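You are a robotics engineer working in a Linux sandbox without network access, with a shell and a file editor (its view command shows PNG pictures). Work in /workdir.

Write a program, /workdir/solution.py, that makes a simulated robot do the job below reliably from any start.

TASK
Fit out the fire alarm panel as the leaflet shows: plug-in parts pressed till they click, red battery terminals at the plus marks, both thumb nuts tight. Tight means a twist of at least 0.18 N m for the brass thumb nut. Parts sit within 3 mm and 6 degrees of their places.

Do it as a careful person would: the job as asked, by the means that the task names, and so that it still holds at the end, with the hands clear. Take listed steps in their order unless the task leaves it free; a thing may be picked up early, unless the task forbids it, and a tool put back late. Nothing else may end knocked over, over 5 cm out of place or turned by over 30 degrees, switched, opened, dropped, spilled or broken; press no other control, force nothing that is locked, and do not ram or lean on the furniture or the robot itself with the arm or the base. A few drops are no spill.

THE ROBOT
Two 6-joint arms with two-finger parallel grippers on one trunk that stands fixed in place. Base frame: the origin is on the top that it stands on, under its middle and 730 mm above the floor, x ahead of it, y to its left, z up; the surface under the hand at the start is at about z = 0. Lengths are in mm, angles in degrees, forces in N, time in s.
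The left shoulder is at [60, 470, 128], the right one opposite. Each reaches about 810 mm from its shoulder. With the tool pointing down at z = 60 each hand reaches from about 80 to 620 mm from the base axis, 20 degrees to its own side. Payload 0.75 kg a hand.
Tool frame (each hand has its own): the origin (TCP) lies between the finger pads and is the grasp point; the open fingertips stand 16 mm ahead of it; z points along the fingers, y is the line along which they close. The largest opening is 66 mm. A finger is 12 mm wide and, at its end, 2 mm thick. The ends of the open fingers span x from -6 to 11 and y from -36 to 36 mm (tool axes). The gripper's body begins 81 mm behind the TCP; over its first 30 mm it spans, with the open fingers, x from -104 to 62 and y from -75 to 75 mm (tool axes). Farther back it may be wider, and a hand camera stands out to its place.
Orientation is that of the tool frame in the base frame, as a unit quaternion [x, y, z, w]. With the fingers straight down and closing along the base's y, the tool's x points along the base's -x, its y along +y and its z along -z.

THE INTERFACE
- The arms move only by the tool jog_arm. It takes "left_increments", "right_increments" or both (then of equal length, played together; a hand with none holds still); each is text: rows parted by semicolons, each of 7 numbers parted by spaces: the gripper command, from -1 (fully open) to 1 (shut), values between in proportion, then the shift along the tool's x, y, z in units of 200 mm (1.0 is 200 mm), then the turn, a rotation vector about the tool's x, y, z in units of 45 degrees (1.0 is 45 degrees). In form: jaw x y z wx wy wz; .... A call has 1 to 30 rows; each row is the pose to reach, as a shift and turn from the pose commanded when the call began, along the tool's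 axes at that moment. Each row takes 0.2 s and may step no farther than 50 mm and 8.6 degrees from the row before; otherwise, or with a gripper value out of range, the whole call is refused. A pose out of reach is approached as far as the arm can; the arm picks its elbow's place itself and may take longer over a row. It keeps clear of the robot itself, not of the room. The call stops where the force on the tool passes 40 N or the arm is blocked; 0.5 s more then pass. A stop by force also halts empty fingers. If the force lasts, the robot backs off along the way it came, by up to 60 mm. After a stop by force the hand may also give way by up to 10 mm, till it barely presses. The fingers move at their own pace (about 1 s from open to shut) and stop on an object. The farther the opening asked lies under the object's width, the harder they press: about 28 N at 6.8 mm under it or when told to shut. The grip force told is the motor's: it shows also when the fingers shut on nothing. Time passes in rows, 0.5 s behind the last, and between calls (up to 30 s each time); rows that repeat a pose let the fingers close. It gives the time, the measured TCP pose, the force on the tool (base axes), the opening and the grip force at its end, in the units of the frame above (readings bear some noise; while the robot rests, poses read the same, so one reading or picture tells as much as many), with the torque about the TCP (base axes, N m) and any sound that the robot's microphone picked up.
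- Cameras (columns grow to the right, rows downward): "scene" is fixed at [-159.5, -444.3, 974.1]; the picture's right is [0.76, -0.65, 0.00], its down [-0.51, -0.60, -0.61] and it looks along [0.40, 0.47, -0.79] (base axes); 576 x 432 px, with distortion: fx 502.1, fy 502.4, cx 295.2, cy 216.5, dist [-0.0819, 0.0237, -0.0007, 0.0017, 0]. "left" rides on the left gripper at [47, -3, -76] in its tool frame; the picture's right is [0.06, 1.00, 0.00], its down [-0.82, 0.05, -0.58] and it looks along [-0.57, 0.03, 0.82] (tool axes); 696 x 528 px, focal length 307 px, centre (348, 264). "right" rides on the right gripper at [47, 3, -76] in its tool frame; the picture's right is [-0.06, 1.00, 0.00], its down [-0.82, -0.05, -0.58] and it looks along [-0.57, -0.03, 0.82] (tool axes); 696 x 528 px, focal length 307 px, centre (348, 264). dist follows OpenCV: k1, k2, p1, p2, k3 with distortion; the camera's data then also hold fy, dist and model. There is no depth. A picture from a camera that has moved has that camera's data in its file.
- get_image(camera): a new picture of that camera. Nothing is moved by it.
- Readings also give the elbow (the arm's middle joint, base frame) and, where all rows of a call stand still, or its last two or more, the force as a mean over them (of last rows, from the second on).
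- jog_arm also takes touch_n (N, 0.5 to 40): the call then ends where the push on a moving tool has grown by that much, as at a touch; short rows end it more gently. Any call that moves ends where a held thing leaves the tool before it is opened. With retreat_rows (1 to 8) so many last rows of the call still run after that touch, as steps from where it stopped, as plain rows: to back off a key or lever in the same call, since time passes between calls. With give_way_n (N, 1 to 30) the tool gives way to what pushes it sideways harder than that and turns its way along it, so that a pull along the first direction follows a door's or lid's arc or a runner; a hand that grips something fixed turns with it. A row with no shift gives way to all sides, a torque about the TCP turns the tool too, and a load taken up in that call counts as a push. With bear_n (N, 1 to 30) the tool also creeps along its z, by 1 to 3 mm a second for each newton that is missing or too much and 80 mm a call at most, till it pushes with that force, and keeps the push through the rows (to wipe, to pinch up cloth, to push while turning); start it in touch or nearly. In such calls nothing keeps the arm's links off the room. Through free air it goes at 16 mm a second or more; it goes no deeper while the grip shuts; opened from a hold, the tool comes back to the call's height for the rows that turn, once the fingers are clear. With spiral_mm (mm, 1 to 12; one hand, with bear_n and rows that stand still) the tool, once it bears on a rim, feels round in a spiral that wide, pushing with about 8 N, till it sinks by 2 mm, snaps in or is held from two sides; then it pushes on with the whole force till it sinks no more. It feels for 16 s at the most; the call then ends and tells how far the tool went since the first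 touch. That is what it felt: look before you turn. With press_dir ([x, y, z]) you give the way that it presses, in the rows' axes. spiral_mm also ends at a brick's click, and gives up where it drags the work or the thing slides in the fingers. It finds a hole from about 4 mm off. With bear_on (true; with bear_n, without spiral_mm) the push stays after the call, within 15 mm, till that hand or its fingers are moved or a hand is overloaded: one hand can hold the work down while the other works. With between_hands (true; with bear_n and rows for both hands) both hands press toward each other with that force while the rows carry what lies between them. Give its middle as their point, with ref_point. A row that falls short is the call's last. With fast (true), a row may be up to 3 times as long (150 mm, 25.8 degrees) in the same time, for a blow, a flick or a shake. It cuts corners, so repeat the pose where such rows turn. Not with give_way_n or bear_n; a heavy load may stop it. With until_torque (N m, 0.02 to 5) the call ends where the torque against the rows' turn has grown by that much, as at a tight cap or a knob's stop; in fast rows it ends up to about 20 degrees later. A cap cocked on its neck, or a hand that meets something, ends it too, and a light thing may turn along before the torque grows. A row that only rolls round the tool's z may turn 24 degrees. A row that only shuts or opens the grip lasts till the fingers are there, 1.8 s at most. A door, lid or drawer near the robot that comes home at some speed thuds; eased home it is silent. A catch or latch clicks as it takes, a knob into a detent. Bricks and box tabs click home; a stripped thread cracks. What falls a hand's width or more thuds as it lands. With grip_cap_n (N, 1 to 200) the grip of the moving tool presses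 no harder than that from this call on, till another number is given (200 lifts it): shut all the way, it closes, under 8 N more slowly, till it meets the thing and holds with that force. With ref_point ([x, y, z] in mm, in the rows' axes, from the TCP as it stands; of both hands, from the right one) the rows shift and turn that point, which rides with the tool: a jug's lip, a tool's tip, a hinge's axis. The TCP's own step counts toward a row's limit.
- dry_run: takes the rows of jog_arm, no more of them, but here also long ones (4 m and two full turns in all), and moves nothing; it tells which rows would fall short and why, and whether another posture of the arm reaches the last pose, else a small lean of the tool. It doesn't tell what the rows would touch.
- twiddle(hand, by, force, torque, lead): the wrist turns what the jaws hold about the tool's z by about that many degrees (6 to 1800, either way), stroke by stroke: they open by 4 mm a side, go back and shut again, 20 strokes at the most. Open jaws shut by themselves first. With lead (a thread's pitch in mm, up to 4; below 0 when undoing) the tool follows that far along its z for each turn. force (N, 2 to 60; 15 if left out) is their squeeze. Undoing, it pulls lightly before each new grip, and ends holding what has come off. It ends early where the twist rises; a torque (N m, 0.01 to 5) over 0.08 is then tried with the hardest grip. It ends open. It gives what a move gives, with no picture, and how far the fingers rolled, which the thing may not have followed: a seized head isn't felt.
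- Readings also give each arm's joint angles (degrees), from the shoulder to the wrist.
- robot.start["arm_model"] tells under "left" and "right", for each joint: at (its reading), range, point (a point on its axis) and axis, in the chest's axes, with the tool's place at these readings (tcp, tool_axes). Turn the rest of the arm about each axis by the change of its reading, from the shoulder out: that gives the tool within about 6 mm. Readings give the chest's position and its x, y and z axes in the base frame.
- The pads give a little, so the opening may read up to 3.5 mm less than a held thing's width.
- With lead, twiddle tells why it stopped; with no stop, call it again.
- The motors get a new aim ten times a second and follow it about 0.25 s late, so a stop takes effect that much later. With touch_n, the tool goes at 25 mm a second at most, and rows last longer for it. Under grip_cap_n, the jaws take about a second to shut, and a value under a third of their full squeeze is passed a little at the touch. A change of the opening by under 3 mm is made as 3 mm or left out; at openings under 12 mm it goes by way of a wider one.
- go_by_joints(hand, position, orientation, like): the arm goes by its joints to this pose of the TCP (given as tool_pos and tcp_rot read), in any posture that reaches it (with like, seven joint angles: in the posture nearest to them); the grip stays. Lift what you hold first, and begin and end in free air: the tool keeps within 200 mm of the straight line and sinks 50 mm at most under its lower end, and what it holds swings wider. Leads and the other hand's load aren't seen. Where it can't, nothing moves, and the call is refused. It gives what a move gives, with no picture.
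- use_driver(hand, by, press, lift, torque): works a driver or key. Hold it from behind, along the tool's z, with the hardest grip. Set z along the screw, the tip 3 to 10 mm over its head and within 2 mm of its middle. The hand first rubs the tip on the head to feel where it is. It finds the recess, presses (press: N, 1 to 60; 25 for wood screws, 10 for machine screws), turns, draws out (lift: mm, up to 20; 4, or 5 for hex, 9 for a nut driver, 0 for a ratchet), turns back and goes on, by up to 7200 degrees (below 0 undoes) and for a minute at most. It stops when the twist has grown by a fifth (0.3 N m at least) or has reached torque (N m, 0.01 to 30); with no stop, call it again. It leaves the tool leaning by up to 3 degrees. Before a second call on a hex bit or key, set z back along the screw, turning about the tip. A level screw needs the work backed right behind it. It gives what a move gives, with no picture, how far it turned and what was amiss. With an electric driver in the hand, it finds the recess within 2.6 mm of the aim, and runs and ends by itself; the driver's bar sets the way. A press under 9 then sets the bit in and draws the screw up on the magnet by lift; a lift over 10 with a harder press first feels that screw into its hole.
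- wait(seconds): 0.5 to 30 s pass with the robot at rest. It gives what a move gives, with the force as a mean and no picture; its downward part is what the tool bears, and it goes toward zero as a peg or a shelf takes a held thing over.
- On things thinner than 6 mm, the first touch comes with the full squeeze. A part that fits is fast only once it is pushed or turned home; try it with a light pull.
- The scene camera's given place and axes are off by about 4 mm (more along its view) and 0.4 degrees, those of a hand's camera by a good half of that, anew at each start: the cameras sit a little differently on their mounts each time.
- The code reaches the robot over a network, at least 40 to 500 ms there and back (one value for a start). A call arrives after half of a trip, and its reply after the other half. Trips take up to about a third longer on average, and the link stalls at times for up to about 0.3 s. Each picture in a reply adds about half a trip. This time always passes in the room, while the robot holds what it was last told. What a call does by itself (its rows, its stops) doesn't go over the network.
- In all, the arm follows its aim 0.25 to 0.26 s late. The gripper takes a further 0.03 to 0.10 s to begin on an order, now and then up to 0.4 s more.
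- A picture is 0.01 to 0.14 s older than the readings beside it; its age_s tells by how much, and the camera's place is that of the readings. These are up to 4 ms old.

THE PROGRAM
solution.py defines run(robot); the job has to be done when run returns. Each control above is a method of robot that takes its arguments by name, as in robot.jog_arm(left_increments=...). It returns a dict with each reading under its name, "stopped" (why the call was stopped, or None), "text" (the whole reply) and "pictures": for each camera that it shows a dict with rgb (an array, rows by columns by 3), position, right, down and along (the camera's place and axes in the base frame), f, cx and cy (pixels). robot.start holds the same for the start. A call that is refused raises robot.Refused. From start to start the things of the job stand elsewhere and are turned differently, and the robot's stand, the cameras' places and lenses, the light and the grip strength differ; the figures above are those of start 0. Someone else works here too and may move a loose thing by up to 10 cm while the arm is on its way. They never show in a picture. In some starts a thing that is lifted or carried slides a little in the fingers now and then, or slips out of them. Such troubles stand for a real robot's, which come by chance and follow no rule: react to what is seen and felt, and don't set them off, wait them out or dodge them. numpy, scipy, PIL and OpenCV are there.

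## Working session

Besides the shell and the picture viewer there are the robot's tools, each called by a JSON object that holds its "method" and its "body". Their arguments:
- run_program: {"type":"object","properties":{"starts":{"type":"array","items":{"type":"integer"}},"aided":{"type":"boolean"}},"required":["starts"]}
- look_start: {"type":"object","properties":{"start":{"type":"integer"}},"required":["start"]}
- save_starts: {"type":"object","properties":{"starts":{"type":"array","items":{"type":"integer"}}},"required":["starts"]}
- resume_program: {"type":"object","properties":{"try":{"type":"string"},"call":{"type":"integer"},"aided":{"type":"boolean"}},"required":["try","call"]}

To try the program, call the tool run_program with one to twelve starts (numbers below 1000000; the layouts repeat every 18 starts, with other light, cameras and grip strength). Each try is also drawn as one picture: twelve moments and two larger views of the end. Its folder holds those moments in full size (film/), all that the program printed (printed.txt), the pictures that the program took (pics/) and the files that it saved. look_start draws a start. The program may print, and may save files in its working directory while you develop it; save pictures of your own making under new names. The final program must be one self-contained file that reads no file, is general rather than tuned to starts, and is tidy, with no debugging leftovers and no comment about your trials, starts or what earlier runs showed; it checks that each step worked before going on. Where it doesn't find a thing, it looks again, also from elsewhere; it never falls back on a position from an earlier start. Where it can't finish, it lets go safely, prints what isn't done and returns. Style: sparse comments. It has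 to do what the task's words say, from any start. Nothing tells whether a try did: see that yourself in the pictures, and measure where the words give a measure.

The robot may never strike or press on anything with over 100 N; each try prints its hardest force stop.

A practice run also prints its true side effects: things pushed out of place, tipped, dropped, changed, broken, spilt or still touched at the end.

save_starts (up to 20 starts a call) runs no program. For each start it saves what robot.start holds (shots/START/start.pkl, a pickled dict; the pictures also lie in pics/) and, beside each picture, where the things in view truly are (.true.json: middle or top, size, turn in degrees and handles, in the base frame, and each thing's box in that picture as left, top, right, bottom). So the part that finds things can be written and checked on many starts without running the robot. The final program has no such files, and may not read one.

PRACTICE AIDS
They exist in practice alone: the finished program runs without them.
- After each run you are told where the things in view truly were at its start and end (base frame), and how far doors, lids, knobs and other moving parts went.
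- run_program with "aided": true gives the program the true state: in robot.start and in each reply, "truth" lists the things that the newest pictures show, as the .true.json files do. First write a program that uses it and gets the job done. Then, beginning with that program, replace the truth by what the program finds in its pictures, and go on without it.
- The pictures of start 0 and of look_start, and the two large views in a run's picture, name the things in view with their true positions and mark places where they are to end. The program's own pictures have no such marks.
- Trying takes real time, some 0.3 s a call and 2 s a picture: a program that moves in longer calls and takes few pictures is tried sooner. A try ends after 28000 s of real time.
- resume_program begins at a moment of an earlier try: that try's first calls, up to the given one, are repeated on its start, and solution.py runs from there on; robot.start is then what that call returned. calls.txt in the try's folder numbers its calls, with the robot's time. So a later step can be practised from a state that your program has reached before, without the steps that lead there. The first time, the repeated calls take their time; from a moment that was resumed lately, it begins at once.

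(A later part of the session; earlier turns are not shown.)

```bash
cd /workdir; for s in 5; do echo == $s; awk '/PLAN thumb/{n++} n>=1' runs/014_start$s/log.txt | grep -v "joints allow a turn" | cut -c1-200 | head -110; done; ls runs/014_start5 runs/014_start5/film
```

```text
== 5
371/150 PLAN thumb nut right cost 0.0 26.0 40.0 [-166.42   -7.38    9.  ] (0, 0, 1) -> [  0.  -50.   65.8] True [ 70.  35.  79.  -1.  68. -11.] [ 52.  40.  56.  -1.  86. -10.]
371/150    way 0 0 1.0
375/152    hover 36 0.76 [-1.8  -0.55 -1.85 -0.09  0.02  0.18]
378/153       settle [-0.82 -0.24  0.44  0.06  0.06  0.22]
378/153    at grip [-0.82 -0.24  0.44  0.06  0.06  0.22] [-0.2 -0.7  0.7]
380/154    gap 24.8 26.0
381/155    way 0 70 1.0
384/157    in hand 37 0.68 [ 0.14  0.26 -0.2  -0.3   0.06  0.05] 0.92
384/157    panel 37 right 0.77 1006 doubt 0.7 tool [ 0.28 -0.89 -0.05 -0.1  -0.17 -0.04]
386/158       settle [ 1.2  -3.74  0.3  -0.18  0.01 -0.41]
388/159       settle [-0.59  1.58  2.14  0.06 -0.16  0.38]
388/159    above [ 0.58 -1.59  9.05 -0.06  0.16 -0.38] [0.19 1.3  3.8 ]
390/160    bears [ 0.67 -1.53  9.05 -0.05  0.15 -0.38] [-0.2  0.8  4.4] 
407/161    SPIRAL [ 0.28  0.37  5.33  0.47  0.17 -0.42] [-2.68 -4.21 11.8 ] 
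409/162    back [ 1.83 -0.08  1.56] [-0.1  0.5 -0.1] -0.37912974110957604 -159.95373430440017
414/163    on [0.82 1.   0.2 ] [-1.99 -2.51  9.4 ] -0.007564226451634846 159.59089734794367
417/165    pull [0.92 1.13 0.25] [ 2.89  3.01 -2.3 ]
418/166    pull [0.83 1.2  0.25] [-1.8  -0.01 -9.6 ]
420/167    pull [0.88 1.2  0.25] [ -2.58  -3.61 -11.3 ]
421/169    in hand 38 0.62 [-3.01 -0.06 -4.32 -0.13  0.19 -0.  ] 0.83
421/169    panel 38 right 0.77 780 doubt 0.7 tool [0.88 0.57 0.14 0.08 0.51 0.02]
421/169    NUTSEEN [  -0.03   -0.43    4.62    1.09    0.35 -169.64]
431/173    regrip [-0.8  -0.75  1.49 -0.35  0.17  0.65] [-1.49 -0.14  1.49] 24.8 [ 0.6 -0.4 -0.4]
435/174    STROKE 0 325 0.013464255071628014 [-2.29 -1.51  1.7 ] None
442/177       settle [ 0.54 -0.3  -2.23  0.01 -0.04 -0.34]
443/178       settle [-0.16  0.82  2.21 -0.03  0.03  0.07]
444/179       settle [-1.28 -0.34 -0.4  -0.08 -0.16  0.16]
446/180    regrip [-1.28 -0.34 -0.4  -0.08 -0.16  0.16] [-1.01 -0.08  3.46] 24.8 [-0.9 -1.1  1.7]
450/181    STROKE 0 326 0.013443761594967471 [1.89 1.51 0.2 ] None
456/184       settle [-0.86 -0.28 -4.16 -0.5   0.39  0.05]
457/185       settle [ 0.06  1.43 -1.09  0.22 -0.04 -0.01]
459/186       settle [-0.8   0.44  1.07 -0.07  0.18  0.06]
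461/187    regrip [-0.8   0.44  1.07 -0.07  0.18  0.06] [-0.27  0.54  3.37] 25.1 [1.3  0.31 3.7 ]
465/188    STROKE 0 326 0.038991057766210625 [-2.78 -5.21 -0.2 ] None
472/191       settle [-1.52 -0.08 -1.8  -0.17  0.23  0.22]
473/192       settle [ 1.19 -1.72 -1.52 -0.19  0.15 -0.31]
474/193       settle [-1.74  1.57 -0.02  0.19  0.07  0.21]
476/194    regrip [-1.74  1.57 -0.02  0.19  0.07  0.21] [-0.1   1.08  3.14] 25.4 [-0.8 -0.2  2.4]
480/195    STROKE 0 326 0.06436734881508442 [0.6 0.5 2.3] None
486/198       settle [-0.19 -1.96 -6.99 -0.42  0.48 -0.19]
488/199       settle [-0.77  0.97 -0.08 -0.08  0.17  0.34]
490/200    regrip [-0.77  0.97 -0.08 -0.08  0.17  0.34] [-0.34  0.99  1.38] 25.7 [-1.19 -1.51  4.3 ]
494/201    STROKE 0 325 0.020539787678977017 [ 1.69  2.21 -0.2 ] None
500/204       settle [-1.5   1.51 -4.73 -0.39  0.67  0.02]
501/205       settle [-1.3  -0.46 -0.61 -0.02 -0.08  0.02]
503/206       settle [ 1.34  0.58  5.27  0.02 -0.16  0.41]
505/207    regrip [ 1.34  0.58  5.27  0.02 -0.16  0.41] [0.58 1.53 5.77] 25.4 [ 0.  -0.8  2.6]
508/208    STROKE 0 325 0.008413644911631744 [-2.98 -5.11  0.5 ] None
515/211       settle [-0.94  1.33  0.26 -0.18  0.14  0.17]
516/212       settle [-0.1   0.32 -2.9   0.03  0.22 -0.08]
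518/213       settle [ 0.04 -1.24 -1.5  -0.46  0.15 -0.2 ]
520/214    regrip [ 0.04 -1.24 -1.5  -0.46  0.15 -0.2 ] [-0.49  0.55 -0.37] 24.8 [0.8 0.3 6.1]
524/215    STROKE 0 326 0.061909575883168345 [-3.58 -5.52  1.2 ] None
530/218       settle [-4.17  0.55 -4.04  0.08  0.33 -0.14]
532/219       settle [ 0.47  0.48  3.7  -0.25 -0.23 -0.15]
533/220       settle [ 1.12  0.19 -1.76  0.06  0.08  0.  ]
535/221    regrip [ 1.12  0.19 -1.76  0.06  0.08  0.  ] [-0.06  1.09 -0.87] 25.4 [-1.29 -1.91  2.9 ]
539/222    STROKE 0 325 0.06242099308133481 [-0.68 -3.4  -1.2 ] None
545/225       settle [-2.34 -1.31 -3.55 -0.43  0.49  0.05]
547/226       settle [ 0.15 -0.14 -1.69 -0.11 -0.18 -0.1 ]
549/227    regrip [ 0.15 -0.14 -1.69 -0.11 -0.18 -0.1 ] [-0.64  0.65  1.31] 25.4 [-0.1 -0.4  4.7]
555/228    STROKE 0 326 0.009225247341368132 [2.1  1.11 3.4 ] None
562/231       settle [-1.91 -1.08 -4.4  -0.38  0.32 -0.22]
563/232       settle [ 2.5   0.13  1.84  0.26 -0.11  0.  ]
564/233       settle [ 0.2   0.27 -1.86 -0.01  0.03 -0.1 ]
566/234    regrip [ 0.2   0.27 -1.86 -0.01  0.03 -0.1 ] [0.32 1.32 0.54] 25.1 [-0.99 -1.4   1.4 ]
568/235    STROKE 0 57 -0.10925421369661384 [-0.1 -0.1  2.3] stopped in row 4 (right hand): the torque grew by the amount asked; the commanded pose is now the measured one
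573/239    regrip [ 0.05  0.51 -1.42 -0.03  0.01 -0.87] [ 0.8   0.59 -1.42] 25.1 [-2.59 -2.31  0.5 ]
580/240    STROKE 1 72 -0.16881572307246462 [-0.9 -0.5  0.8] stopped in row 20 (right hand): the torque grew by the amount asked; the commanded pose is now the measured one
584/244    regrip [-0.05 -0.01 -2.46 -0.02  0.14 -0.15] [ 0.73  0.33 -2.69] 24.8 [ 0.8 -0.5  1.5]
586/245    STROKE 2 10 -0.08779076111394227 [-1.99 -1.41  1.1 ] stopped in row 4 (right hand): the torque grew by the amount asked; the commanded pose is now the measured one
591/249       settle [-0.54  0.16  0.17  0.07 -0.05  0.13]
592/250    regrip [-0.54  0.16  0.17  0.07 -0.05  0.13] [-0.27  0.32  0.79] 24.8 [-1.89 -3.11  2.3 ]
592/251    in hand 39 0.66 [ 0.04 -0.16  3.34 -0.07  0.84 -0.06] 0.87
592/251    panel 39 right 0.74 1067 doubt 0.7 tool [-0.25 -0.46  0.04 -0.18 -0.31  0.02]
592/251    NUTSEEN [-0.49  0.31 -3.23 -0.68  0.46  0.13]
597/254 PLAN thumb nut right cost 0.0 26.0 40.0 [-171.82 -183.23    9.  ] (0, 0, 1) -> [   0.  -155.    65.8] True [ 61.   8. 122.  -1.  51.   2.] [44. 24. 85. -1. 74. 12.]
597/254    way 0 0 1.0
602/256    hover 40 0.71 [-1.41  3.02 -0.86 -0.05  0.1  -0.62]
605/257       settle [ 3.21  0.81 -2.27 -0.3  -0.29 -0.33]
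606/258       settle [-1.09 -0.77 -0.13 -0.15  0.33  0.08]
606/258    at grip [-1.09 -0.77 -0.13 -0.15  0.33  0.08] [0.8 0.2 0.6]
608/259    gap 24.8 26.0
609/260    way 0 70 1.0
612/262    in hand 41 0.67 [ 0.43  0.09 -0.76  0.12  0.58 -0.08] 0.87
612/262    panel 41 right 0.67 573 doubt 0.7 tool [-1.25 -1.   -0.9  -0.17 -0.17  0.12]
614/263       settle [ 3.95 -5.62 -5.39 -0.76  0.25 -0.99]
616/264       settle [ 1.37 -1.98 -0.83 -0.36  0.03 -0.26]
616/264    above [-1.37  2.01 12.04  0.36 -0.03  0.26] [-7.5   0.07  4.7 ]
618/265    bears [-1.16  1.68  9.49  0.32  0.06  0.21] [-9.5  -1.04  7.8 ] 
629/266    SPIRAL [ 0.24 -0.13  5.24  0.37 -0.68 -1.38] [-0.6 -0.4  0.8] 
631/267    stopped: stopped in row 7 (right hand): the held thing left the tool; the commanded pose is now the measured one
631/267 TROUBLE the right arm was stopped in row 7 (right hand): the held thing left the tool; the commanded pose is now the measured one
631/267 LOST thumb nut [  13.55 -170.31   91.77] [1.39 1.91 0.1 ]
632/268 survey right [  16.32 -262.58  169.55] 125.9 ['thumb nut']
632/268    way 0 0 1.0
636/270 survey right [  15.78 -142.58  169.55] 41.0 ['thumb nut']
636/270    way 0 0 1.0
639/272 survey right [ 106.32 -262.17  169.55] 15.1 ['thumb nut']
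639/272    way 0 0 1.0
643/274 survey right [  16.32 -262.58  169.55] 8.9 ['thumb nut']
643/274    way 0 0 1.0
646/276 survey right [-224.22 -143.66  169.55] 5.9 ['thumb nut']
646/276    way 0 0 1.0
651/278 survey left [-106.03  256.87  169.55] 5.3 ['thumb nut']
651/278    way 0 0 1.0
664/280    way 0 0 1.0
666/282 survey left [103.43 377.82 169.55] 4.3 ['thumb nut']
666/282    way 0 0 1.0
672/284 survey left [-226.02  256.33  169.55] 3.2 ['thumb nut']
runs/014_start5:
calls.txt
dbg.pkl
film
film.png
log.txt
pics
printed.txt
solution.py

runs/014_start5/film:
00_0s.png
01_26s.png
02_56s.png
03_121s.png
04_162s.png
05_221s.png
06_278s.png
07_350s.png
08_435s.png
09_573s.png
10_721s.png
11_852s.png
```

```bash
cd /workdir; for s in 12; do echo == $s; awk '/PLAN thumb/{n++} n>=1' runs/014_start$s/log.txt | grep -v "joints allow a turn\|settle\|way 0\|survey" | cut -c1-200 | head -70; done; echo; awk '/PLAN thumb/{n++} n>=1' runs/014_start5/log.txt | grep -v "joints allow a turn\|settle\|way 0\|survey" | cut -c1-200 | tail -n +60 | head -30
```

```text
== 12
373/146 PLAN thumb nut right cost 0.0 26.0 40.0 [-166.69  -43.24    9.  ] (0, 0, 1) -> [  0.  -50.   65.8] True [68. 28. 91.  3. 62.  7.] [50. 39. 58.  3. 84. -9.]
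377/148    hover 36 0.76 [-0.9   0.01 -0.82 -0.04  0.    0.09]
380/149    at grip [-1.09 -0.3   0.05  0.15 -0.01 -0.06] [0.3 0.2 1.9]
381/150    gap 24.6 26.0
385/153    in hand 37 0.60 [-1.08  0.12  0.98  0.05 -0.68 -0.03] 0.88
385/153    panel 37 right 0.79 974 doubt 0.7 tool [ 0.39 -0.38 -0.45 -0.15 -0.08 -0.01]
388/155    above [-0.73 -0.81  7.86 -0.27  0.02 -0.17] [1.8  0.71 6.2 ]
391/156    bears [-0.67 -0.54  7.84 -0.14  0.03  0.09] [2.09 1.01 6.9 ] 
408/157    SPIRAL [ 0.26  1.11  4.06  0.32 -0.05  0.99] [-2.48 -2.92  4.9 ] 
410/158    back [0.42 0.12 0.63] [2.59 1.32 3.2 ] -0.3025066229468864 -159.96332582051002
415/159    on [-0.23  0.49 -1.04] [-0.49 -1.5   6.  ] 0.017075319336367644 160.08580217693046
417/161    pull [-0.18  0.28 -0.89] [ 1.39  2.31 -6.3 ]
418/162    pull [-0.29  0.35 -0.81] [ -3.07  -4.62 -11.2 ]
420/163    pull [-0.28  0.26 -0.88] [5.47 5.43 0.  ]
421/165    in hand 38 0.58 [-2.55 -0.05 -4.27 -0.12  0.37  0.08] 0.82
421/165    panel 38 right 0.79 773 doubt 0.7 tool [ 1.04  0.16 -0.32  0.03  0.21  0.02]
421/165    NUTSEEN [  -0.59   -1.2     3.68   -0.28   -0.54 -169.69]
433/172    regrip [ 1.58  0.54  3.15  0.48 -0.35  0.01] [1.27 1.11 4.9 ] 25.1 [-0.99 -1.81  3.1 ]
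437/173    STROKE 0 326 0.029072284870264583 [4.57 5.23 4.2 ] None
447/179    regrip [-1.12  0.67 -2.39 -0.27  0.27 -0.07] [ 0.06  0.14 -0.21] 25.1 [-0.79 -1.6  -0.1 ]
451/180    STROKE 0 326 -0.004416733250199751 [2.19 1.91 0.3 ] None
461/186    regrip [ 0.34  1.16  2.43 -0.04 -0.19  0.03] [1.05 0.7  3.2 ] 25.3 [1.4  0.51 7.3 ]
465/187    STROKE 0 326 0.0024156530238387203 [-0.88 -3.21  1.  ] None
474/192    regrip [ 0.62 -0.69  0.44 -0.25 -0.38  0.27] [-0.3  -0.1   3.12] 25.6 [-0.39 -2.4  -0.8 ]
478/193    STROKE 0 326 0.032266318537859 [ 1.1  -0.79 -0.1 ] None
488/199    regrip [-0.51 -0.37 -0.33 -0.07  0.05 -0.07] [0.03 0.17 3.78] 25.5 [1.   0.41 3.4 ]
492/200    STROKE 0 326 0.01925160562974868 [ 0.8 -0.3 -0.6] None
501/205    regrip [ 0.92 -0.18 -1.23  0.04 -0.03  0.03] [0.73 0.75 2.74] 25.1 [-0.69 -2.2   4.4 ]
506/206    STROKE 0 325 0.03050671442076504 [ 0.8 -0.1  6. ] None
516/212    regrip [-1.11  0.13 -2.38 -0.19  0.19  0.19] [0.84 0.64 0.9 ] 25.2 [-3.27 -4.42 -0.3 ]
520/213    STROKE 0 325 0.01778928642498508 [-0.99 -2.41  2.5 ] None
531/219    regrip [-1.9  -0.89 -0.08 -0.22  0.08 -0.16] [-1.28 -0.88  1.71] 25.1 [-1.19 -1.41  2.8 ]
534/220    STROKE 0 326 0.05967125242453584 [-0.21  0.9   0.8 ] None
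543/225    regrip [ 0.85 -0.87 -0.63  0.08 -0.18 -0.06] [-0.37 -0.16  2.18] 25.3 [ 0.01 -2.1   2.7 ]
548/226    STROKE 0 275 0.007245690909145442 [-0.51  0.9   0.  ] stopped in row 14 (right hand): the torque grew by the amount asked; the commanded pose is now the measured one
555/232    regrip [-0.6   0.36  0.86 -0.18 -0.   -0.15] [0.14 0.22 1.97] 24.6 [-0.69 -1.    2.2 ]
560/233    STROKE 1 81 -0.04512541594446273 [-0.29 -1.1   1.2 ] stopped in row 22 (right hand): the torque grew by the amount asked; the commanded pose is now the measured one
568/240    regrip [ 0.06  0.42  2.77 -0.12  0.01 -0.21] [ 0.24 -0.07  3.47] 24.9 [-0.59 -1.9   1.5 ]
570/241    STROKE 2 2 -0.08066450269047043 [-0.8 -0.4  2.2] stopped in row 3 (right hand): the torque grew by the amount asked; the commanded pose is now the measured one
575/246    regrip [-0.29  0.18  2.1   0.27 -0.31  0.39] [-0.12 -0.11  2.68] 25.1 [-2.68 -3.32  2.6 ]
575/247    in hand 39 0.61 [-0.05  0.52  2.83 -0.11  1.33  0.01] 0.86
575/247    panel 39 right 0.71 1048 doubt 0.7 tool [ 0.15 -0.62 -0.07 -0.12 -0.28  0.  ]
575/247    NUTSEEN [-0.58  0.19 -2.44 -0.93  0.72  0.01]
580/250 PLAN thumb nut right cost 0.0 26.0 40.0 [-175.4  -109.92    9.  ] (0, 0, 1) -> [   0.  -155.    65.8] True [ 65.  17. 108.   3.  55. -14.] [42. 22. 86.  3. 72. 13.]
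584/252    hover 40 0.77 [-0.53  1.25 -1.26 -0.09 -0.01  0.66]
588/254    at grip [-0.43 -0.2  -0.54 -0.19  0.15 -0.12] [0.1 0.6 1.3]
589/255    gap 24.4 26.0
593/258    in hand 41 0.74 [ 0.29  0.13 -0.74  0.02  1.38 -0.07] 0.95
593/258    panel 41 right 0.71 655 doubt 0.7 tool [ 0.11  0.17  0.39 -0.36 -0.04  0.08]
597/260    above [ 2.6   4.86 19.75  1.1  -1.1   0.14] [-4.39 -2.43 22.2 ]
599/261    bears [ 1.05  3.89 20.65  0.2  -0.01  0.51] [0.08 2.7  6.8 ] 
616/262    SPIRAL [ 0.7   2.74 20.81 -0.4   0.75 -0.54] [-3.49 -2.02  7.6 ] 
618/263    back [-3.37  7.69 20.22] [-2.8   0.58  3.9 ] -0.016681178038347583 -163.08328292615423
624/264    on [ 5.59  2.78 21.36] [1.19 0.91 6.5 ] 0.02854243527669961 162.38113487847457
626/266    pull [ 5.44  3.38 23.43] [ 1.19  1.71 -1.2 ]
627/267    pull [ 7.36  5.89 27.  ] [ 0.7  0.1 -1.7]
629/268    pull [10.34  8.13 34.76] [ 0.8  0.4 -2. ]
629/268    AGAIN thumb nut
636/272    in hand 42 0.65 [ 0.72  0.37 -1.94 -0.02  8.88  0.02] 0.84
636/272    panel 42 right 0.69 626 doubt 0.7 tool [ 0.2   0.11  0.67 -0.41  0.07  0.03]
640/274    above [ 2.7   2.88 16.52  1.01 -0.81  0.66] [-0.19 -1.5   7.8 ]
642/275    bears [-0.36 -0.6   9.45 -0.12  0.6   0.06] [-0.6  0.8  5.7] 
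659/276    SPIRAL [-0.26 -0.69 10.07 -0.51  1.15 -1.04] [-4.48 -3.93  5.9 ] 
662/277    back [ 8.86 -3.14 10.38] [1.1  0.21 2.4 ] 0.0024165164915763526 -163.46681976052682
664/278    on [ 11.35 -16.1    4.13] [ 0.2 -0.7  2.9] -0.014002215986704081 -41.282261680022884
666/280    pull [ 10.16 -13.45   5.36] [ 0.7  0.  -1.4]
667/281    pull [ 14.18 -11.    13.06] [ 0.4  0.1 -1.7]
669/282    pull [17.34 -8.9  19.39] [-0.4 -0.2 -2.2]
669/282    AGAIN thumb nut
673/286    in hand 43 0.56 [ -5.44  -0.67 -13.2   -0.14 -17.17  -0.03] 0.76
```

```bash
cd /workdir; cat dev/show.py; python3 dev/show.py 014_start5 37 38 39 41
```

```text
# show.py run idx... : pictures with in-hand overlay (magenta fit, cyan guess)
import sys; sys.path.insert(0,'/workdir/dev')
from data import *
import solution as S, cv2
from solution import *
def load_run(r):
    r=(glob.glob(f'/workdir/runs/{r}') or glob.glob(f'/workdir/runs/{r}*'))[0]; D=pickle.load(open(r+'/dbg.pkl','rb'))
    files=sorted((f for f in glob.glob(r+'/pics/*.png') if not os.path.basename(f).startswith('000')),key=lambda f:int(os.path.basename(f).split('_')[0]))
    for p,f in zip(D['pics'],files[len(files)-len(D['pics']):] if len(files)>len(D['pics']) else files): p['file']=f
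    return D
def vw(p,key='camera'):
    v=S.View({'rgb':cv2.imread(p['file'])[...,::-1],**p['pic']},p.get(key,p['camera']),p['mount'],p['gap']); v.balance(p['tint']); return v
def dots(im,v,model,T,col,k,o):
    pts=model.marks(v,T,3)[0]
    for q in (v.project(carry(T,pts))-o+.5)*k-.5: cv2.circle(im,tuple(np.round(q).astype(int)),0,col,-1)
if __name__=='__main__':
    a=sys.argv[1:]; full='f' in a; a=[x for x in a if x!='f']
    D=load_run(a[0]); ims=[]
    for i in map(int,a[1:]):
        p=D['pics'][i]; v=vw(p); (x0,y0,x1,y1),k=((0,0,696,528),.72) if full else ((218,70,478,330),1.45)
        im=cv2.resize(np.clip(255*(np.clip(v.image[y0:y1,x0:x1,::-1],0,255)/255)**0.75,0,255).astype(np.uint8),None,fx=k,fy=k,interpolation=cv2.INTER_CUBIC)
        if 'held' in p:
            m=Model(KINDS[p['held'][0]].solids); dots(im,v,m,v.tool@p['guess'],(255,255,0),k,np.array([x0,y0])); dots(im,v,m,v.tool@p['held'][1],(255,0,255),k,np.array([x0,y0]))
        im=np.ascontiguousarray(im[::-1,::-1]); cv2.putText(im,str(i),(4,16),0,.55,(0,255,255),1); ims.append(im)
    c=min(3 if full else 4,len(ims))
    while len(ims)%c: ims.append(ims[0]*0)
    cv2.imwrite('/tmp/m.png',np.vstack([np.hstack(ims[i:i+c]) for i in range(0,len(ims),c)]))
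```

View /tmp/m.png

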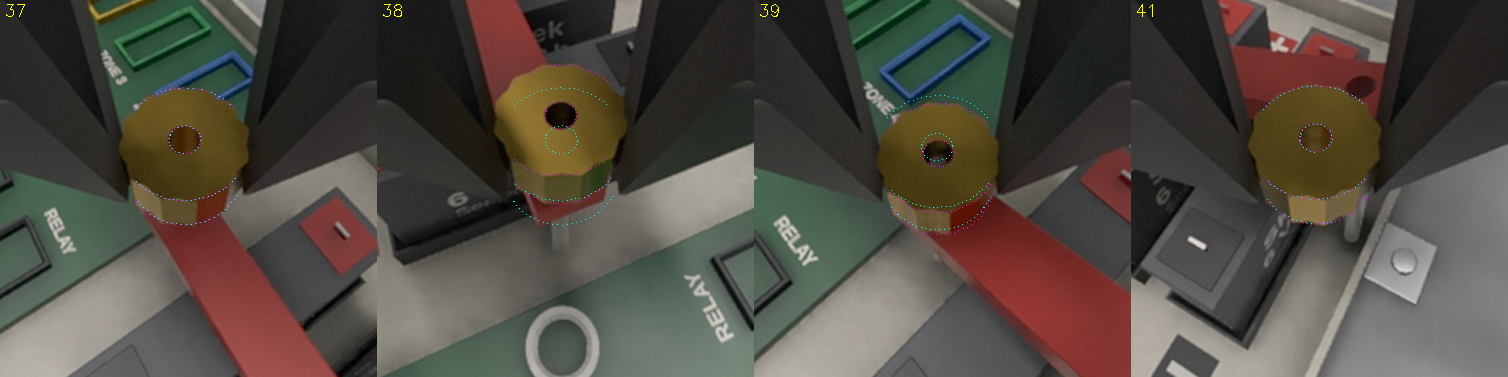

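```bash
cd /workdir; cat src/50_plan.py
```

```text
# ---------------------------------------------------------------- choosing grips and ways

WIDEST, BACK_OFF, LIFT = 54, 42, 22
Plan = collections.namedtuple('Plan', 'cost arm grip width opening goal final')


def hand_outline(gap):
    """Points on the hand, in its own frame, and the room that each one needs."""
    sections, points = np.array(FINGER[::-1], float).T, []
    for z in (16, 12, 7, 1, -6, -14, -23, -33, -43, -52, -66):
        x0, x1, y0, y1 = (np.interp(z, sections[0], column) for column in sections[1:])
        points += [(x, side * (gap / 2 + y), z) for x in np.linspace(x0, x1, 4) for y in (y0, y1) for side in (-1, 1)]
    points += itertools.product((-38, -4, 30), np.linspace(-75, 75, 7), (-81, -100))
    camera = (54, -70), (42, -76), (62, -82), (55, -110), (-60, -84), (-83, -88), (-106, -92), (-118, -115), (-70, -130)
    points += [(x, y, z) for x, z in camera for y in (-25, 0, 25)]
    points += [(x, y, z) for x, y in circle(0, 0, 80, 8) for z in (-135, -175, -215)]
    points = np.array(points, float)
    return points, 1.5 + 0.06 * (TIP[2] - points[:, 2])


class Sweep:
    """The room round an arm with its fingers at some gap, and perhaps with a load."""

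    def __init__(self, arm, space, gap, load=None, extra=0.0):
        self.arm, self.space = arm, space
        self.points, self.needs = hand_outline(gap)
        if load is not None:
            counts = np.ceil(load[1] / 6).astype(int) + 1
            grid = carry(load[0], list(itertools.product(*map(np.linspace, -load[1], load[1], counts))))
            self.points, self.needs = np.r_[self.points, grid], np.r_[self.needs, np.full(len(grid), 3.0)]
        self.needs = self.needs + extra

    def room(self, q):
        """The least ratio of room to need; under 1 is too tight."""
        T = self.arm.tool(q)
        points = carry(T, self.points)
        forearm = np.linspace(carry(T, (0, 0, -HAND)), (self.arm.base @ self.arm.elbow(q))[:3, 3], 7)[:-2]
        return min((np.minimum(self.space.clearance(points), points[:, 2]) / self.needs).min(),
                   self.space.clearance(forearm).min() / 45)

    def cost(self, T):
        """How awkward it is to work at this tool pose, to back off from it and to lift; None where it can't be done."""
        arm = self.arm
        margin, room = arm.margin(T), 9.0
        if margin < 0 or min(arm.margin(arm.reachable(P)) for P in (T @ shift(z=-BACK_OFF), shift(z=LIFT) @ T)) < 0:
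            return None
        for share in (0, 0.3, 0.6, 1):
            room = min(room, self.room(arm.aim(arm.reachable(T @ shift(z=-share * BACK_OFF)))))
            if room < 1:
                return None
        return max(0, 1 - margin / 14) + max(0, 1 - (room - 1) / 0.8)

    def raised(self, T, height, back=0):
        T = self.arm.reachable(shift(-back, 0, max(height - T[2, 3], 0)) @ T)
        return np.clip(self.arm.aim(T), JOINT_LOW, JOINT_HIGH)

    def tightest(self, stations, ends, enough):
        """The least room along a way, against what can be asked so near its ends; gives up below `enough`."""
        least = 1.0
        for q in (q for a, b in zip(stations, stations[1:]) for q in self.arm.between(a, b, 18)):
            asked = min(1, *(room + size(self.arm.tool(q)[:2, 3] - place) / 100 for place, room in ends))
            least = min(least, (max(self.room(q), 0) + 0.05) / (asked + 0.05))
            if least <= enough:
                break
        return least

    def way(self, goal):
        """Joint vectors that lead up, across and down to the goal, no higher than need be."""
        arm, start, end = self.arm, self.arm.tool(), self.raised(goal, 0)
        ends = [(arm.tool(q)[:2, 3], 0.85 * max(self.room(q), 0)) for q in (arm.q, end)]
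        options = itertools.product((0, 70, 90, 110, 135, 160, 200, 250, 310), (0, 70, -70, 140))
        best, across = 0.5, None
        for height, back in sorted(options, key=lambda option: option[0] + abs(option[1])):
            a, b = self.raised(start, height), self.raised(goal, height)
            stations = [a, self.raised(arm.tool((a + b) / 2), height, back), b] if back else [a, b]
            room = self.tightest([arm.q, *stations, end], ends, best)
            if room > best:
                best, across = room, stations
                DBG['way'] = (height, back, round(room, 2))  # DBG
            if best == 1:
                break
        if not across:
            raise Trouble('there is no clear way for the %s arm' % arm.side)
        log('   way', *DBG['way'])  # DBG
        path = arm.between(arm.q, across[0], 18) + [q for a, b in zip(across, across[1:]) for q in arm.between(a, b, 29)]
        return path + across[-1:] + arm.between(across[-1], end, 14)


def next_up(kind, up):
    """The side to turn upward next, by a quarter turn about an axis that the fingers can span."""
    if up[2] == 0 and abs(np.cross(up, UPRIGHT) @ kind.extent) <= WIDEST:
        return UPRIGHT
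    return (0, 1, 0) if up[2] and kind.extent[0] <= WIDEST else (1, 0, 0)


def grip_at(tip, across, direction, on_axis=False):
    axes = np.array([np.cross(across, direction), across, direction]).T
    return pose(axes, tip - axes @ (TIP * [not on_axis, 1, 1]))


def turning_grips(kind, up, new_up):
    """Grips that slant so far that the hand clears the table before and after a quarter turn."""
    up, new_up = np.array(up), np.array(new_up)
    across = np.cross(up, new_up)
    for tilt, cost in ((38, 0), (35, 0.3), (41, 0.3), (32, 0.8)):
        direction = -up * np.cos(np.radians(tilt)) - new_up * np.sin(np.radians(tilt))
        tip = kind.centre + [0, 0, kind.foot / 2] + 5 * direction
        for axis, least in ((up, 2.6 + 5.1 * np.sin(np.radians(tilt))), (new_up, 7.0)):
            tip = tip + axis * max(0, least - (tip - kind.centre) @ axis - abs(kind.extent @ axis) / 2)
        yield cost, grip_at(tip, across, direction), abs(kind.extent @ across)


def level_grips(kind, up):
    """Grips from above."""
    up = np.array(up)
    height = abs(kind.extent @ up)
    for across in np.r_[np.eye(3), -np.eye(3)]:
        width, along = abs(kind.extent @ across), np.cross(across, up)
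        if across @ up or width > WIDEST or kind.round and across[0] and up[2]:
            continue
        length = abs(kind.extent @ along)
        slides = (0, 12, -12, 20, -20, 27, -27) if length > 90 else (0,)
        for lean, slide, share in itertools.product((0, 10, -10, 20, -20, 30, -30), slides, (1, 0.65)):
            direction = -up * np.cos(np.radians(lean)) + along * np.sin(np.radians(lean))
            depth = min(max(0.6 * height, 12), 20, height - 2.6 - 5.1 * abs(direction @ along) - 1.3 * kind.foot * up[2]) * share
            tip = kind.centre + up * (height / 2 - depth) + along * slide + (direction @ along) * along * depth / 2
            if up[2] == 0 and across[2] == 0:
                tip[2] += kind.foot / 2
            cost = (lean / 15) ** 2 + abs(slide) / 15 + 2 * (1 - share) + 0.4 * (width > length) + (across[2] != 0)
            if depth > 5 and (share == 1 or depth > 7.5):
                yield cost, grip_at(tip, across, direction, kind is NUT), width


class Planner:
    """Finds the next move of a part: into its place, or to a spot on the table from where that gets easier."""

    def __init__(self, world, thing, seats, avoid=()):
        self.world, self.thing, self.kind, self.avoid = world, thing, thing.kind, avoid
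        self.spaces = {arm: world.space(arm, thing) for arm in world.arms}
        self.sweeps = {}
        self.endings = self.ways_in(seats)

    def cost(self, arm, gap, T):
        if (arm, gap) not in self.sweeps:
            self.sweeps[arm, gap] = Sweep(arm, self.spaces[arm], gap)
        return self.sweeps[arm, gap].cost(T)

    def ways_in(self, seats):
        plans = []
        for cost, grip, width in sorted(level_grips(self.kind, UPRIGHT), key=lambda option: option[0]):
            if plans and cost > min(plans)[0] + 1.5 or self.kind is NUT and grip[2, 2] > -0.999:
                continue
            for arm, seat in itertools.product(self.world.arms, seats):
                more = self.cost(arm, width + 5, seat @ grip)
                if more is not None:
                    facing = 0.002 * abs(arm.aim(seat @ grip)[5]) + 1e-6 * len(plans)
                    plans.append(Plan(cost + more + facing, arm, grip, width, None, seat, True))
        return [plan for plan in sorted(plans) if plan.cost < min(plans).cost + 2][:16]

    def picks(self, T, plans):
        """Those plans that can start with the part at this pose, with the cost of that added."""
        spins = range(0, 360, 30) if self.kind.round and abs(T[2, 2]) > 0.9 else (0,)
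        for plan, spin in itertools.product(plans, spins):
            grip = turn('z', spin) @ plan.grip
            for slack, penalty in ((14, 0), (8, 0.6)):
                opening = min(plan.width + slack, 66)
                more = self.cost(plan.arm, opening, T @ grip)
                if more is not None:
                    more += penalty + 0.001 * abs(plan.arm.aim(T @ grip)[5])
                    more += 3 * sum(arm is plan.arm and size(P[:3] - (T @ grip)[:3]) < 6 and size(P[:3, :3] - (T @ grip)[:3, :3]) < 0.3
                                    for arm, P in self.avoid)
                    goal = None if plan.goal is None else plan.goal @ turn('z', -spin)
                    yield plan._replace(cost=plan.cost + more, grip=grip, opening=opening, goal=goal)
                    break

    def starts(self, grips):
        return [Plan(cost + 0.5 * (arm is not self.endings[0].arm), arm, grip, width, None, None, False)
                for cost, grip, width in grips for arm in self.world.arms]

    def onward(self, T):
        """The cost of the next pick if the part stood like this, or None."""
        up = Thing(self.kind, T).up
        plans = self.endings[:6] if up == UPRIGHT else self.starts(list(turning_grips(self.kind, up, next_up(self.kind, up)))[:1])
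        plan = next(self.picks(T, plans), None)
        return plan and plan.cost - (self.endings[0].cost if up == UPRIGHT else 0)

    def spots(self):
        """Free places on the table, the handiest first."""
        (x0, y0), (_, y1) = WORK_AREA
        grid = np.array(list(itertools.product(np.arange(x0 + 120, 140, 25.0), np.arange(y0 + 70, y1 - 90, 25.0), [5.0])))
        grid = np.r_[[[*self.thing.centre[:2], 5]], grid]
        free = Space([*self.world.fixed, block(-100, 100, -186, 186, 10),
                      *(thing.box() for thing in self.world.things if thing is not self.thing)]).distances(grid).min(0)
        free -= max(size(self.kind.extent[:2]), size(self.kind.extent[::2]) * (self.thing.up != UPRIGHT)) / 2
        costs = (np.linalg.norm(grid - self.thing.centre, axis=1) / 250 + np.maximum(0, 45 - free) / 25
                 + np.linalg.norm(grid - self.endings[0].goal[:3, 3], axis=1) / 500)
        return [(costs[i], grid[i]) for i in np.argsort(costs) if free[i] > 14]

    def move(self, grips, new_up):
        picks = sorted(self.picks(self.thing.pose, self.starts(grips)), key=lambda plan: plan.cost)
        picks = [plan for arm in self.world.arms for plan in [plan for plan in picks if plan.arm is arm][:3]]
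        best = Plan(np.inf, *[None] * 6)
        for cost, spot in self.spots() if picks else ():
            if cost + min(plan.cost for plan in picks) > best.cost - 0.5:
                break
            for yaw in range(0, 360, 20):
                goal = shift(*spot[:2]) @ turn('z', yaw) @ self.kind.resting(new_up)
                onward = self.onward(goal) if any(plan.arm.margin(goal @ plan.grip) > 0 for plan in picks) else None
                for plan in picks if onward is not None else ():
                    swing = size(plan.arm.aim(goal @ plan.grip) - plan.arm.aim(self.thing.pose @ plan.grip))
                    total = cost + plan.cost + onward + swing / 500
                    more = self.cost(plan.arm, plan.opening, goal @ plan.grip) if total < best.cost else None
                    if more is not None and total + more < best.cost:
                        best = plan._replace(cost=total + more, goal=goal)
        return best if best.arm else None

    def plan(self):
        kind, up = self.kind, self.thing.up
        if not self.endings:
            raise Trouble('no hand has room at the place of the %s' % kind.name)
        if up == UPRIGHT:
            plan = min(self.picks(self.thing.pose, self.endings), key=lambda plan: plan.cost, default=None)
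            good = plan and plan.cost < self.endings[0].cost + 2.8
        else:
            plan = self.move(list(turning_grips(kind, up, next_up(kind, up))), next_up(kind, up))
            good = plan and plan.cost < 5.5
        return plan if good else self.move(list(level_grips(kind, up)), up) or plan
```

```bash
cd /workdir; cat src/40_world.py; grep -B6 "sits badly" runs/014_start0/log.txt | cut -c1-220 | head -24; grep -B8 "sits badly" runs/014_start5/log.txt | cut -c1-220 | head -12
```

```text
# ---------------------------------------------------------------- what stands where

WORK_AREA = np.array([[-440, -456], [340, 560]])
LEAFLET_WIDTH, LEAFLET_HEIGHT, LEAFLET_LEAN = 420, 297, 30


def block(x0, x1, y0, y1, top):
    return shift((x0 + x1) / 2, (y0 + y1) / 2), np.array([(x1 - x0) / 2, (y1 - y0) / 2, top]), 0


def post(place, radius, top):
    return shift(*place[:2]), np.array([radius, radius, top]), radius


def solid_of(box, colour=BLACK):
    T, half, rounding = box
    outline = circle(0, 0, 2 * half[0], 10) if rounding else rectangle(0, 0, *2 * half[:2])
    return prism(outline, -half[2] * (T[2, 3] > 0), half[2], colour).moved(T)


def corners_of(box, scale=1.0):
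    return carry(box[0], np.array(list(itertools.product((-1, 1), repeat=3))) * box[1] * scale)


class Space:
    """Obstacles: boxes, each a pose, three half lengths and the radius of its edges along z."""

    def __init__(self, boxes):
        poses, self.halves, self.radii = map(np.array, zip(*boxes))
        self.axes, self.places = poses[:, :3, :3], poses[:, None, :3, 3]

    def distances(self, points, chosen=slice(None)):
        over = np.abs((points - self.places[chosen]) @ self.axes[chosen]) - self.halves[chosen, None]
        radii = self.radii[chosen, None]
        flat = np.hypot(np.maximum(over[..., 0] + radii, 0), np.maximum(over[..., 1] + radii, 0)) - radii
        return np.hypot(np.maximum(flat, 0), np.maximum(over[..., 2], 0))

    def clearance(self, points):
        """Each point's distance from the nearest obstacle, at least where that is under 60 mm."""
        middle = points.mean(0, keepdims=True)
        near = self.distances(middle)[:, 0] < np.linalg.norm(points - middle, axis=1).max() + 60
        return self.distances(points, near).min(0, initial=200)


def find_leaflet(views):
    """The pose of the leaflet's foot, from its pale outline in several views."""
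    t, lean = np.linspace(0.04, 0.96, 14), np.radians(LEAFLET_LEAN)
    slope, across = np.array([np.sin(lean), 0, np.cos(lean)]), np.array([0, 1.0, 0])
    outline = np.r_[np.outer(t - 0.5, across) * LEAFLET_WIDTH,
                    np.vstack([np.outer(t, slope) * LEAFLET_HEIGHT + side * across * LEAFLET_WIDTH / 2 for side in (-1, 1)])]
    inward = np.repeat([slope, across, -across], len(t), 0)
    pictures = [cv2.GaussianBlur(view.image @ np.float32([2.3, 0.3, -1.6]), (0, 0), 1.5) for view in views]
    for view, picture in zip(views, pictures):
        picture[~view.free | view.covered([solid_of(block(-100, 100, -165, 165, RIM_TOP))], 2)] = np.nan
    best = np.array([148.0, 0.0, 0.0])
    for spans, steps, width in (((48, 120, 12), (6, 8, 3), 6), ((8, 10, 3), (2, 2, 0.75), 3)):
        tries = best + np.array(list(itertools.product(*(np.arange(-a, a + 0.1, b) for a, b in zip(spans, steps)))))
        tries = tries[tries[:, 0] - 165 * np.abs(np.radians(tries[:, 2])) > 92]
        poses = np.array([shift(x, y) @ turn('z', yaw) for x, y, yaw in tries])
        inner, outer = ((outline + side * width * inward) @ poses[:, :3, :3].transpose(0, 2, 1) + poses[:, None, :3, 3]
                        for side in (1, -1))
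        scores = 0
        for view, picture in zip(views, pictures):
            step = view.sample(view.project(inner), picture) - view.sample(view.project(outer), picture)
            scores += np.nansum(np.clip(step[..., 0], -30, 30) * view.shows(inner), 1)
        best = tries[scores.argmax()]
    log('leaflet', best, scores.max())  # DBG
    return shift(*best[:2]) @ turn('z', best[2])


class World:
    def __init__(self, arms, leaflet):
        self.arms, self.things = arms, []
        self.panel = panel_solids()
        face = leaflet @ turn('y', LEAFLET_LEAN) @ shift(30, 0, LEAFLET_HEIGHT / 2)
        self.leaflet = face, np.array([31, LEAFLET_WIDTH / 2 + 2, LEAFLET_HEIGHT / 2]), 0
        behind = leaflet @ shift(160), np.array([90, LEAFLET_WIDTH / 2, 110]), 0
        self.stands = [post(arms[0].base[:3, 3], radius, top) for radius, top in ((52, 50), (40, 900))]
        for arm in arms:
            self.stands += [post(carry(arm.base, arm.shoulder), radius, top) for radius, top in ((104, 22), (72, 200))]
        (_, y0), (x1, y1) = WORK_AREA
        beyond = [block(x1, 900, -900, 900, 900), block(-900, x1, y1 + 30, 900, 130),
                  block(-170, x1, -900, y0, 88), block(125, x1, -900, y0 - 10, 300)]
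        tray = [block(-100, 100, -165, 165, BLOCK_TOP), block(-74, -42, 63, 141, BLOCK_TOP + SOCKET_DEPTH)]
        tray += [block(x - 2, x + 2, -165, 165, RIM_TOP) for x in (-98.5, 98.5)]
        tray += [block(-100, 100, y - 2, y + 2, RIM_TOP) for y in (-163.5, 163.5)]
        self.studs = [post((0, y), 3, STUD_TOP) for y in STUDS]
        self.fixed = [self.leaflet, behind, *self.stands, *beyond, *tray, *self.studs]
        lugs = [block(-13, 13, y - 12, y + 12, 2) for y in (-174, 174)]
        self.backdrop = [solid_of(box, (175, 170, 160)) for box in (self.leaflet, behind, *lugs)]
        self.backdrop += map(solid_of, self.stands)

    def loose(self, kind=None):
        return [thing for thing in self.things if not thing.fitted and kind in (None, thing.kind)]

    def missing(self):
        return [kind for kind in KINDS if sum(thing.kind is kind for thing in self.things) < kind.count]

    def solids(self, but=None):
        return self.panel + self.backdrop + [s for thing in self.things if thing is not but for s in thing.solids()]

    def space(self, arm, but=None):
        other = self.arms[1 - self.arms.index(arm)]
        idle = other.rest_pose() @ shift(-25, 0, -100), np.array([95, 80, 120]), 0
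        return Space([*self.fixed, idle, *(thing.box() for thing in self.things if thing is not but)])

    def ground(self, view):
        """The pixels that should show the bare table."""
        pixels = np.stack(np.meshgrid(np.arange(0, view.width, 4), np.arange(0, view.height, 4)), -1)
        places = view.at_height(pixels + 1.5, 10)[..., :2]
        inside = ((places > WORK_AREA[0]) & (places < WORK_AREA[1])).all(-1).astype(np.uint8)
        inside = cv2.resize(inside, (view.width, view.height), interpolation=cv2.INTER_NEAREST) > 0
        return inside & view.free & ~view.covered(self.solids(), 3)

    def take_in(self, view, but=None):
        """Follows the known loose parts in a view, and adds those that are new."""
        for thing in sorted(self.loose(), key=lambda thing: size(thing.centre - view.eye)):
            distance, solids = size(thing.centre - view.eye), self.solids(thing)
            if thing is but or distance > 380 or view.shows(corners_of(thing.box(), 0.8)).mean() < 0.6:
                continue
            seen = locate(view, thing.kind, [thing.pose], 9, solids)
            if seen:
                thing.misses = 0
                if seen.quality / distance > 0.8 * thing.quality / thing.distance or size(seen.centre - thing.centre) > 8:
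                    thing.lay(seen.pose)
                    thing.quality, thing.distance = seen.quality, distance
            elif view.sees(corners_of(thing.box()), solids).all():
                log('   missed', thing.kind.name, thing.centre, np.array(DBG['last'][:4]))  # DBG
                thing.misses += 1
                if thing.misses > 1:
                    self.things.remove(thing)
        ground, solids = self.ground(view), self.solids()
        if not ground.any():
            return
        found = [search(view, kind, place, solids) for kind in KINDS for place in blobs(view, kind, ground)]
        for thing in sorted(filter(None, found), key=lambda thing: -thing.quality):
            self.add(thing.lay(thing.pose))

    def add(self, thing):
        """Takes a find as real unless something better known stands in its place."""
        def overlaps(a, b):
            return Space([b]).clearance(np.r_[corners_of(a, 0.5), [a[0][:3, 3]]]).min() == 0

        rivals = [other for other in self.things if overlaps(thing.box(), other.box()) or overlaps(other.box(), thing.box())]
        if thing.quality > 0.4 and all(not other.fitted and other.quality < 0.85 * thing.quality for other in rivals) \
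                and not any(overlaps(thing.box(), box) for box in (self.leaflet, *self.stands)):
            log('   new', thing.kind.name, thing.centre, thing.up, '%.2f' % thing.quality, [o.kind.name for o in rivals])  # DBG
            self.things = [other for other in self.things if other not in rivals] + [thing]


164/53       settle [ 0.74 -0.11  0.83  0.1  -0.21  0.07]
164/53    at grip [ 0.74 -0.11  0.83  0.1  -0.21  0.07] [-0.  -0.5  1.2]
167/54    gap 37.0 38.0
168/55    way 0 0 1.0
172/57    in hand 18 0.77 [-0.36  0.16 -7.04  0.01  0.21 -0.16] 0.82
172/57    panel 18 left 0.82 634 doubt 0.8 tool [ 0.4   0.65 -0.02  0.03 -0.35  0.1 ]
172/57 TROUBLE the fuse cover sits badly in the fingers
--
199/70       settle [ 0.47  0.09 -1.66 -0.15 -0.19  0.25]
199/70    at grip [ 0.47  0.09 -1.66 -0.15 -0.19  0.25] [ 0.4 -0.3  0.9]
200/71    gap 37.0 38.0
202/72    way 0 0 1.0
206/74    in hand 21 0.80 [ 0.01  0.21 -7.15 -0.33  0.34  0.09] 0.82
206/74    panel 21 left 0.82 626 doubt 0.8 tool [ 0.39  0.7   0.04  0.02 -0.32  0.09]
206/74 TROUBLE the fuse cover sits badly in the fingers
--
233/87       settle [-0.18  0.64 -1.57  0.35  0.    0.18]
233/87    at grip [-0.18  0.64 -1.57  0.35  0.    0.18] [ 1.4 -1.6  1.7]
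235/88    gap 37.0 38.0
236/89    way 0 0 1.0
240/91    in hand 24 0.76 [-0.23  0.13 -7.14  0.17  0.14 -0.03] 0.83
240/91    panel 24 left 0.84 651 doubt 0.8 tool [ 0.32  0.5  -0.16 -0.03 -0.27  0.16]
240/91 TROUBLE the fuse cover sits badly in the fingers
--
311/116    hover 30 0.89 [ 0.11  0.34  1.49  0.   -0.1  -0.05]
314/117       settle [ 2.36 -4.2  -2.86  0.28  0.29 -0.46]
315/118       settle [-1.8   1.78  0.18 -0.38 -0.08  0.33]
315/118    at grip [-1.8   1.78  0.18 -0.38 -0.08  0.33] [ 0.2 -0.1  0.6]
317/119    gap 16.7 18.0
318/120    way 110 0 1.0
323/122    in hand 31 0.95 [ 1.85  0.26 -1.74 -0.01 -0.65  0.38] 0.99
323/122    panel 31 right 0.71 570 doubt 0.7 tool [ 0.75 -1.56 -0.28  0.27  0.11  0.05]
323/122 TROUBLE the clamp bar sits badly in the fingers
```

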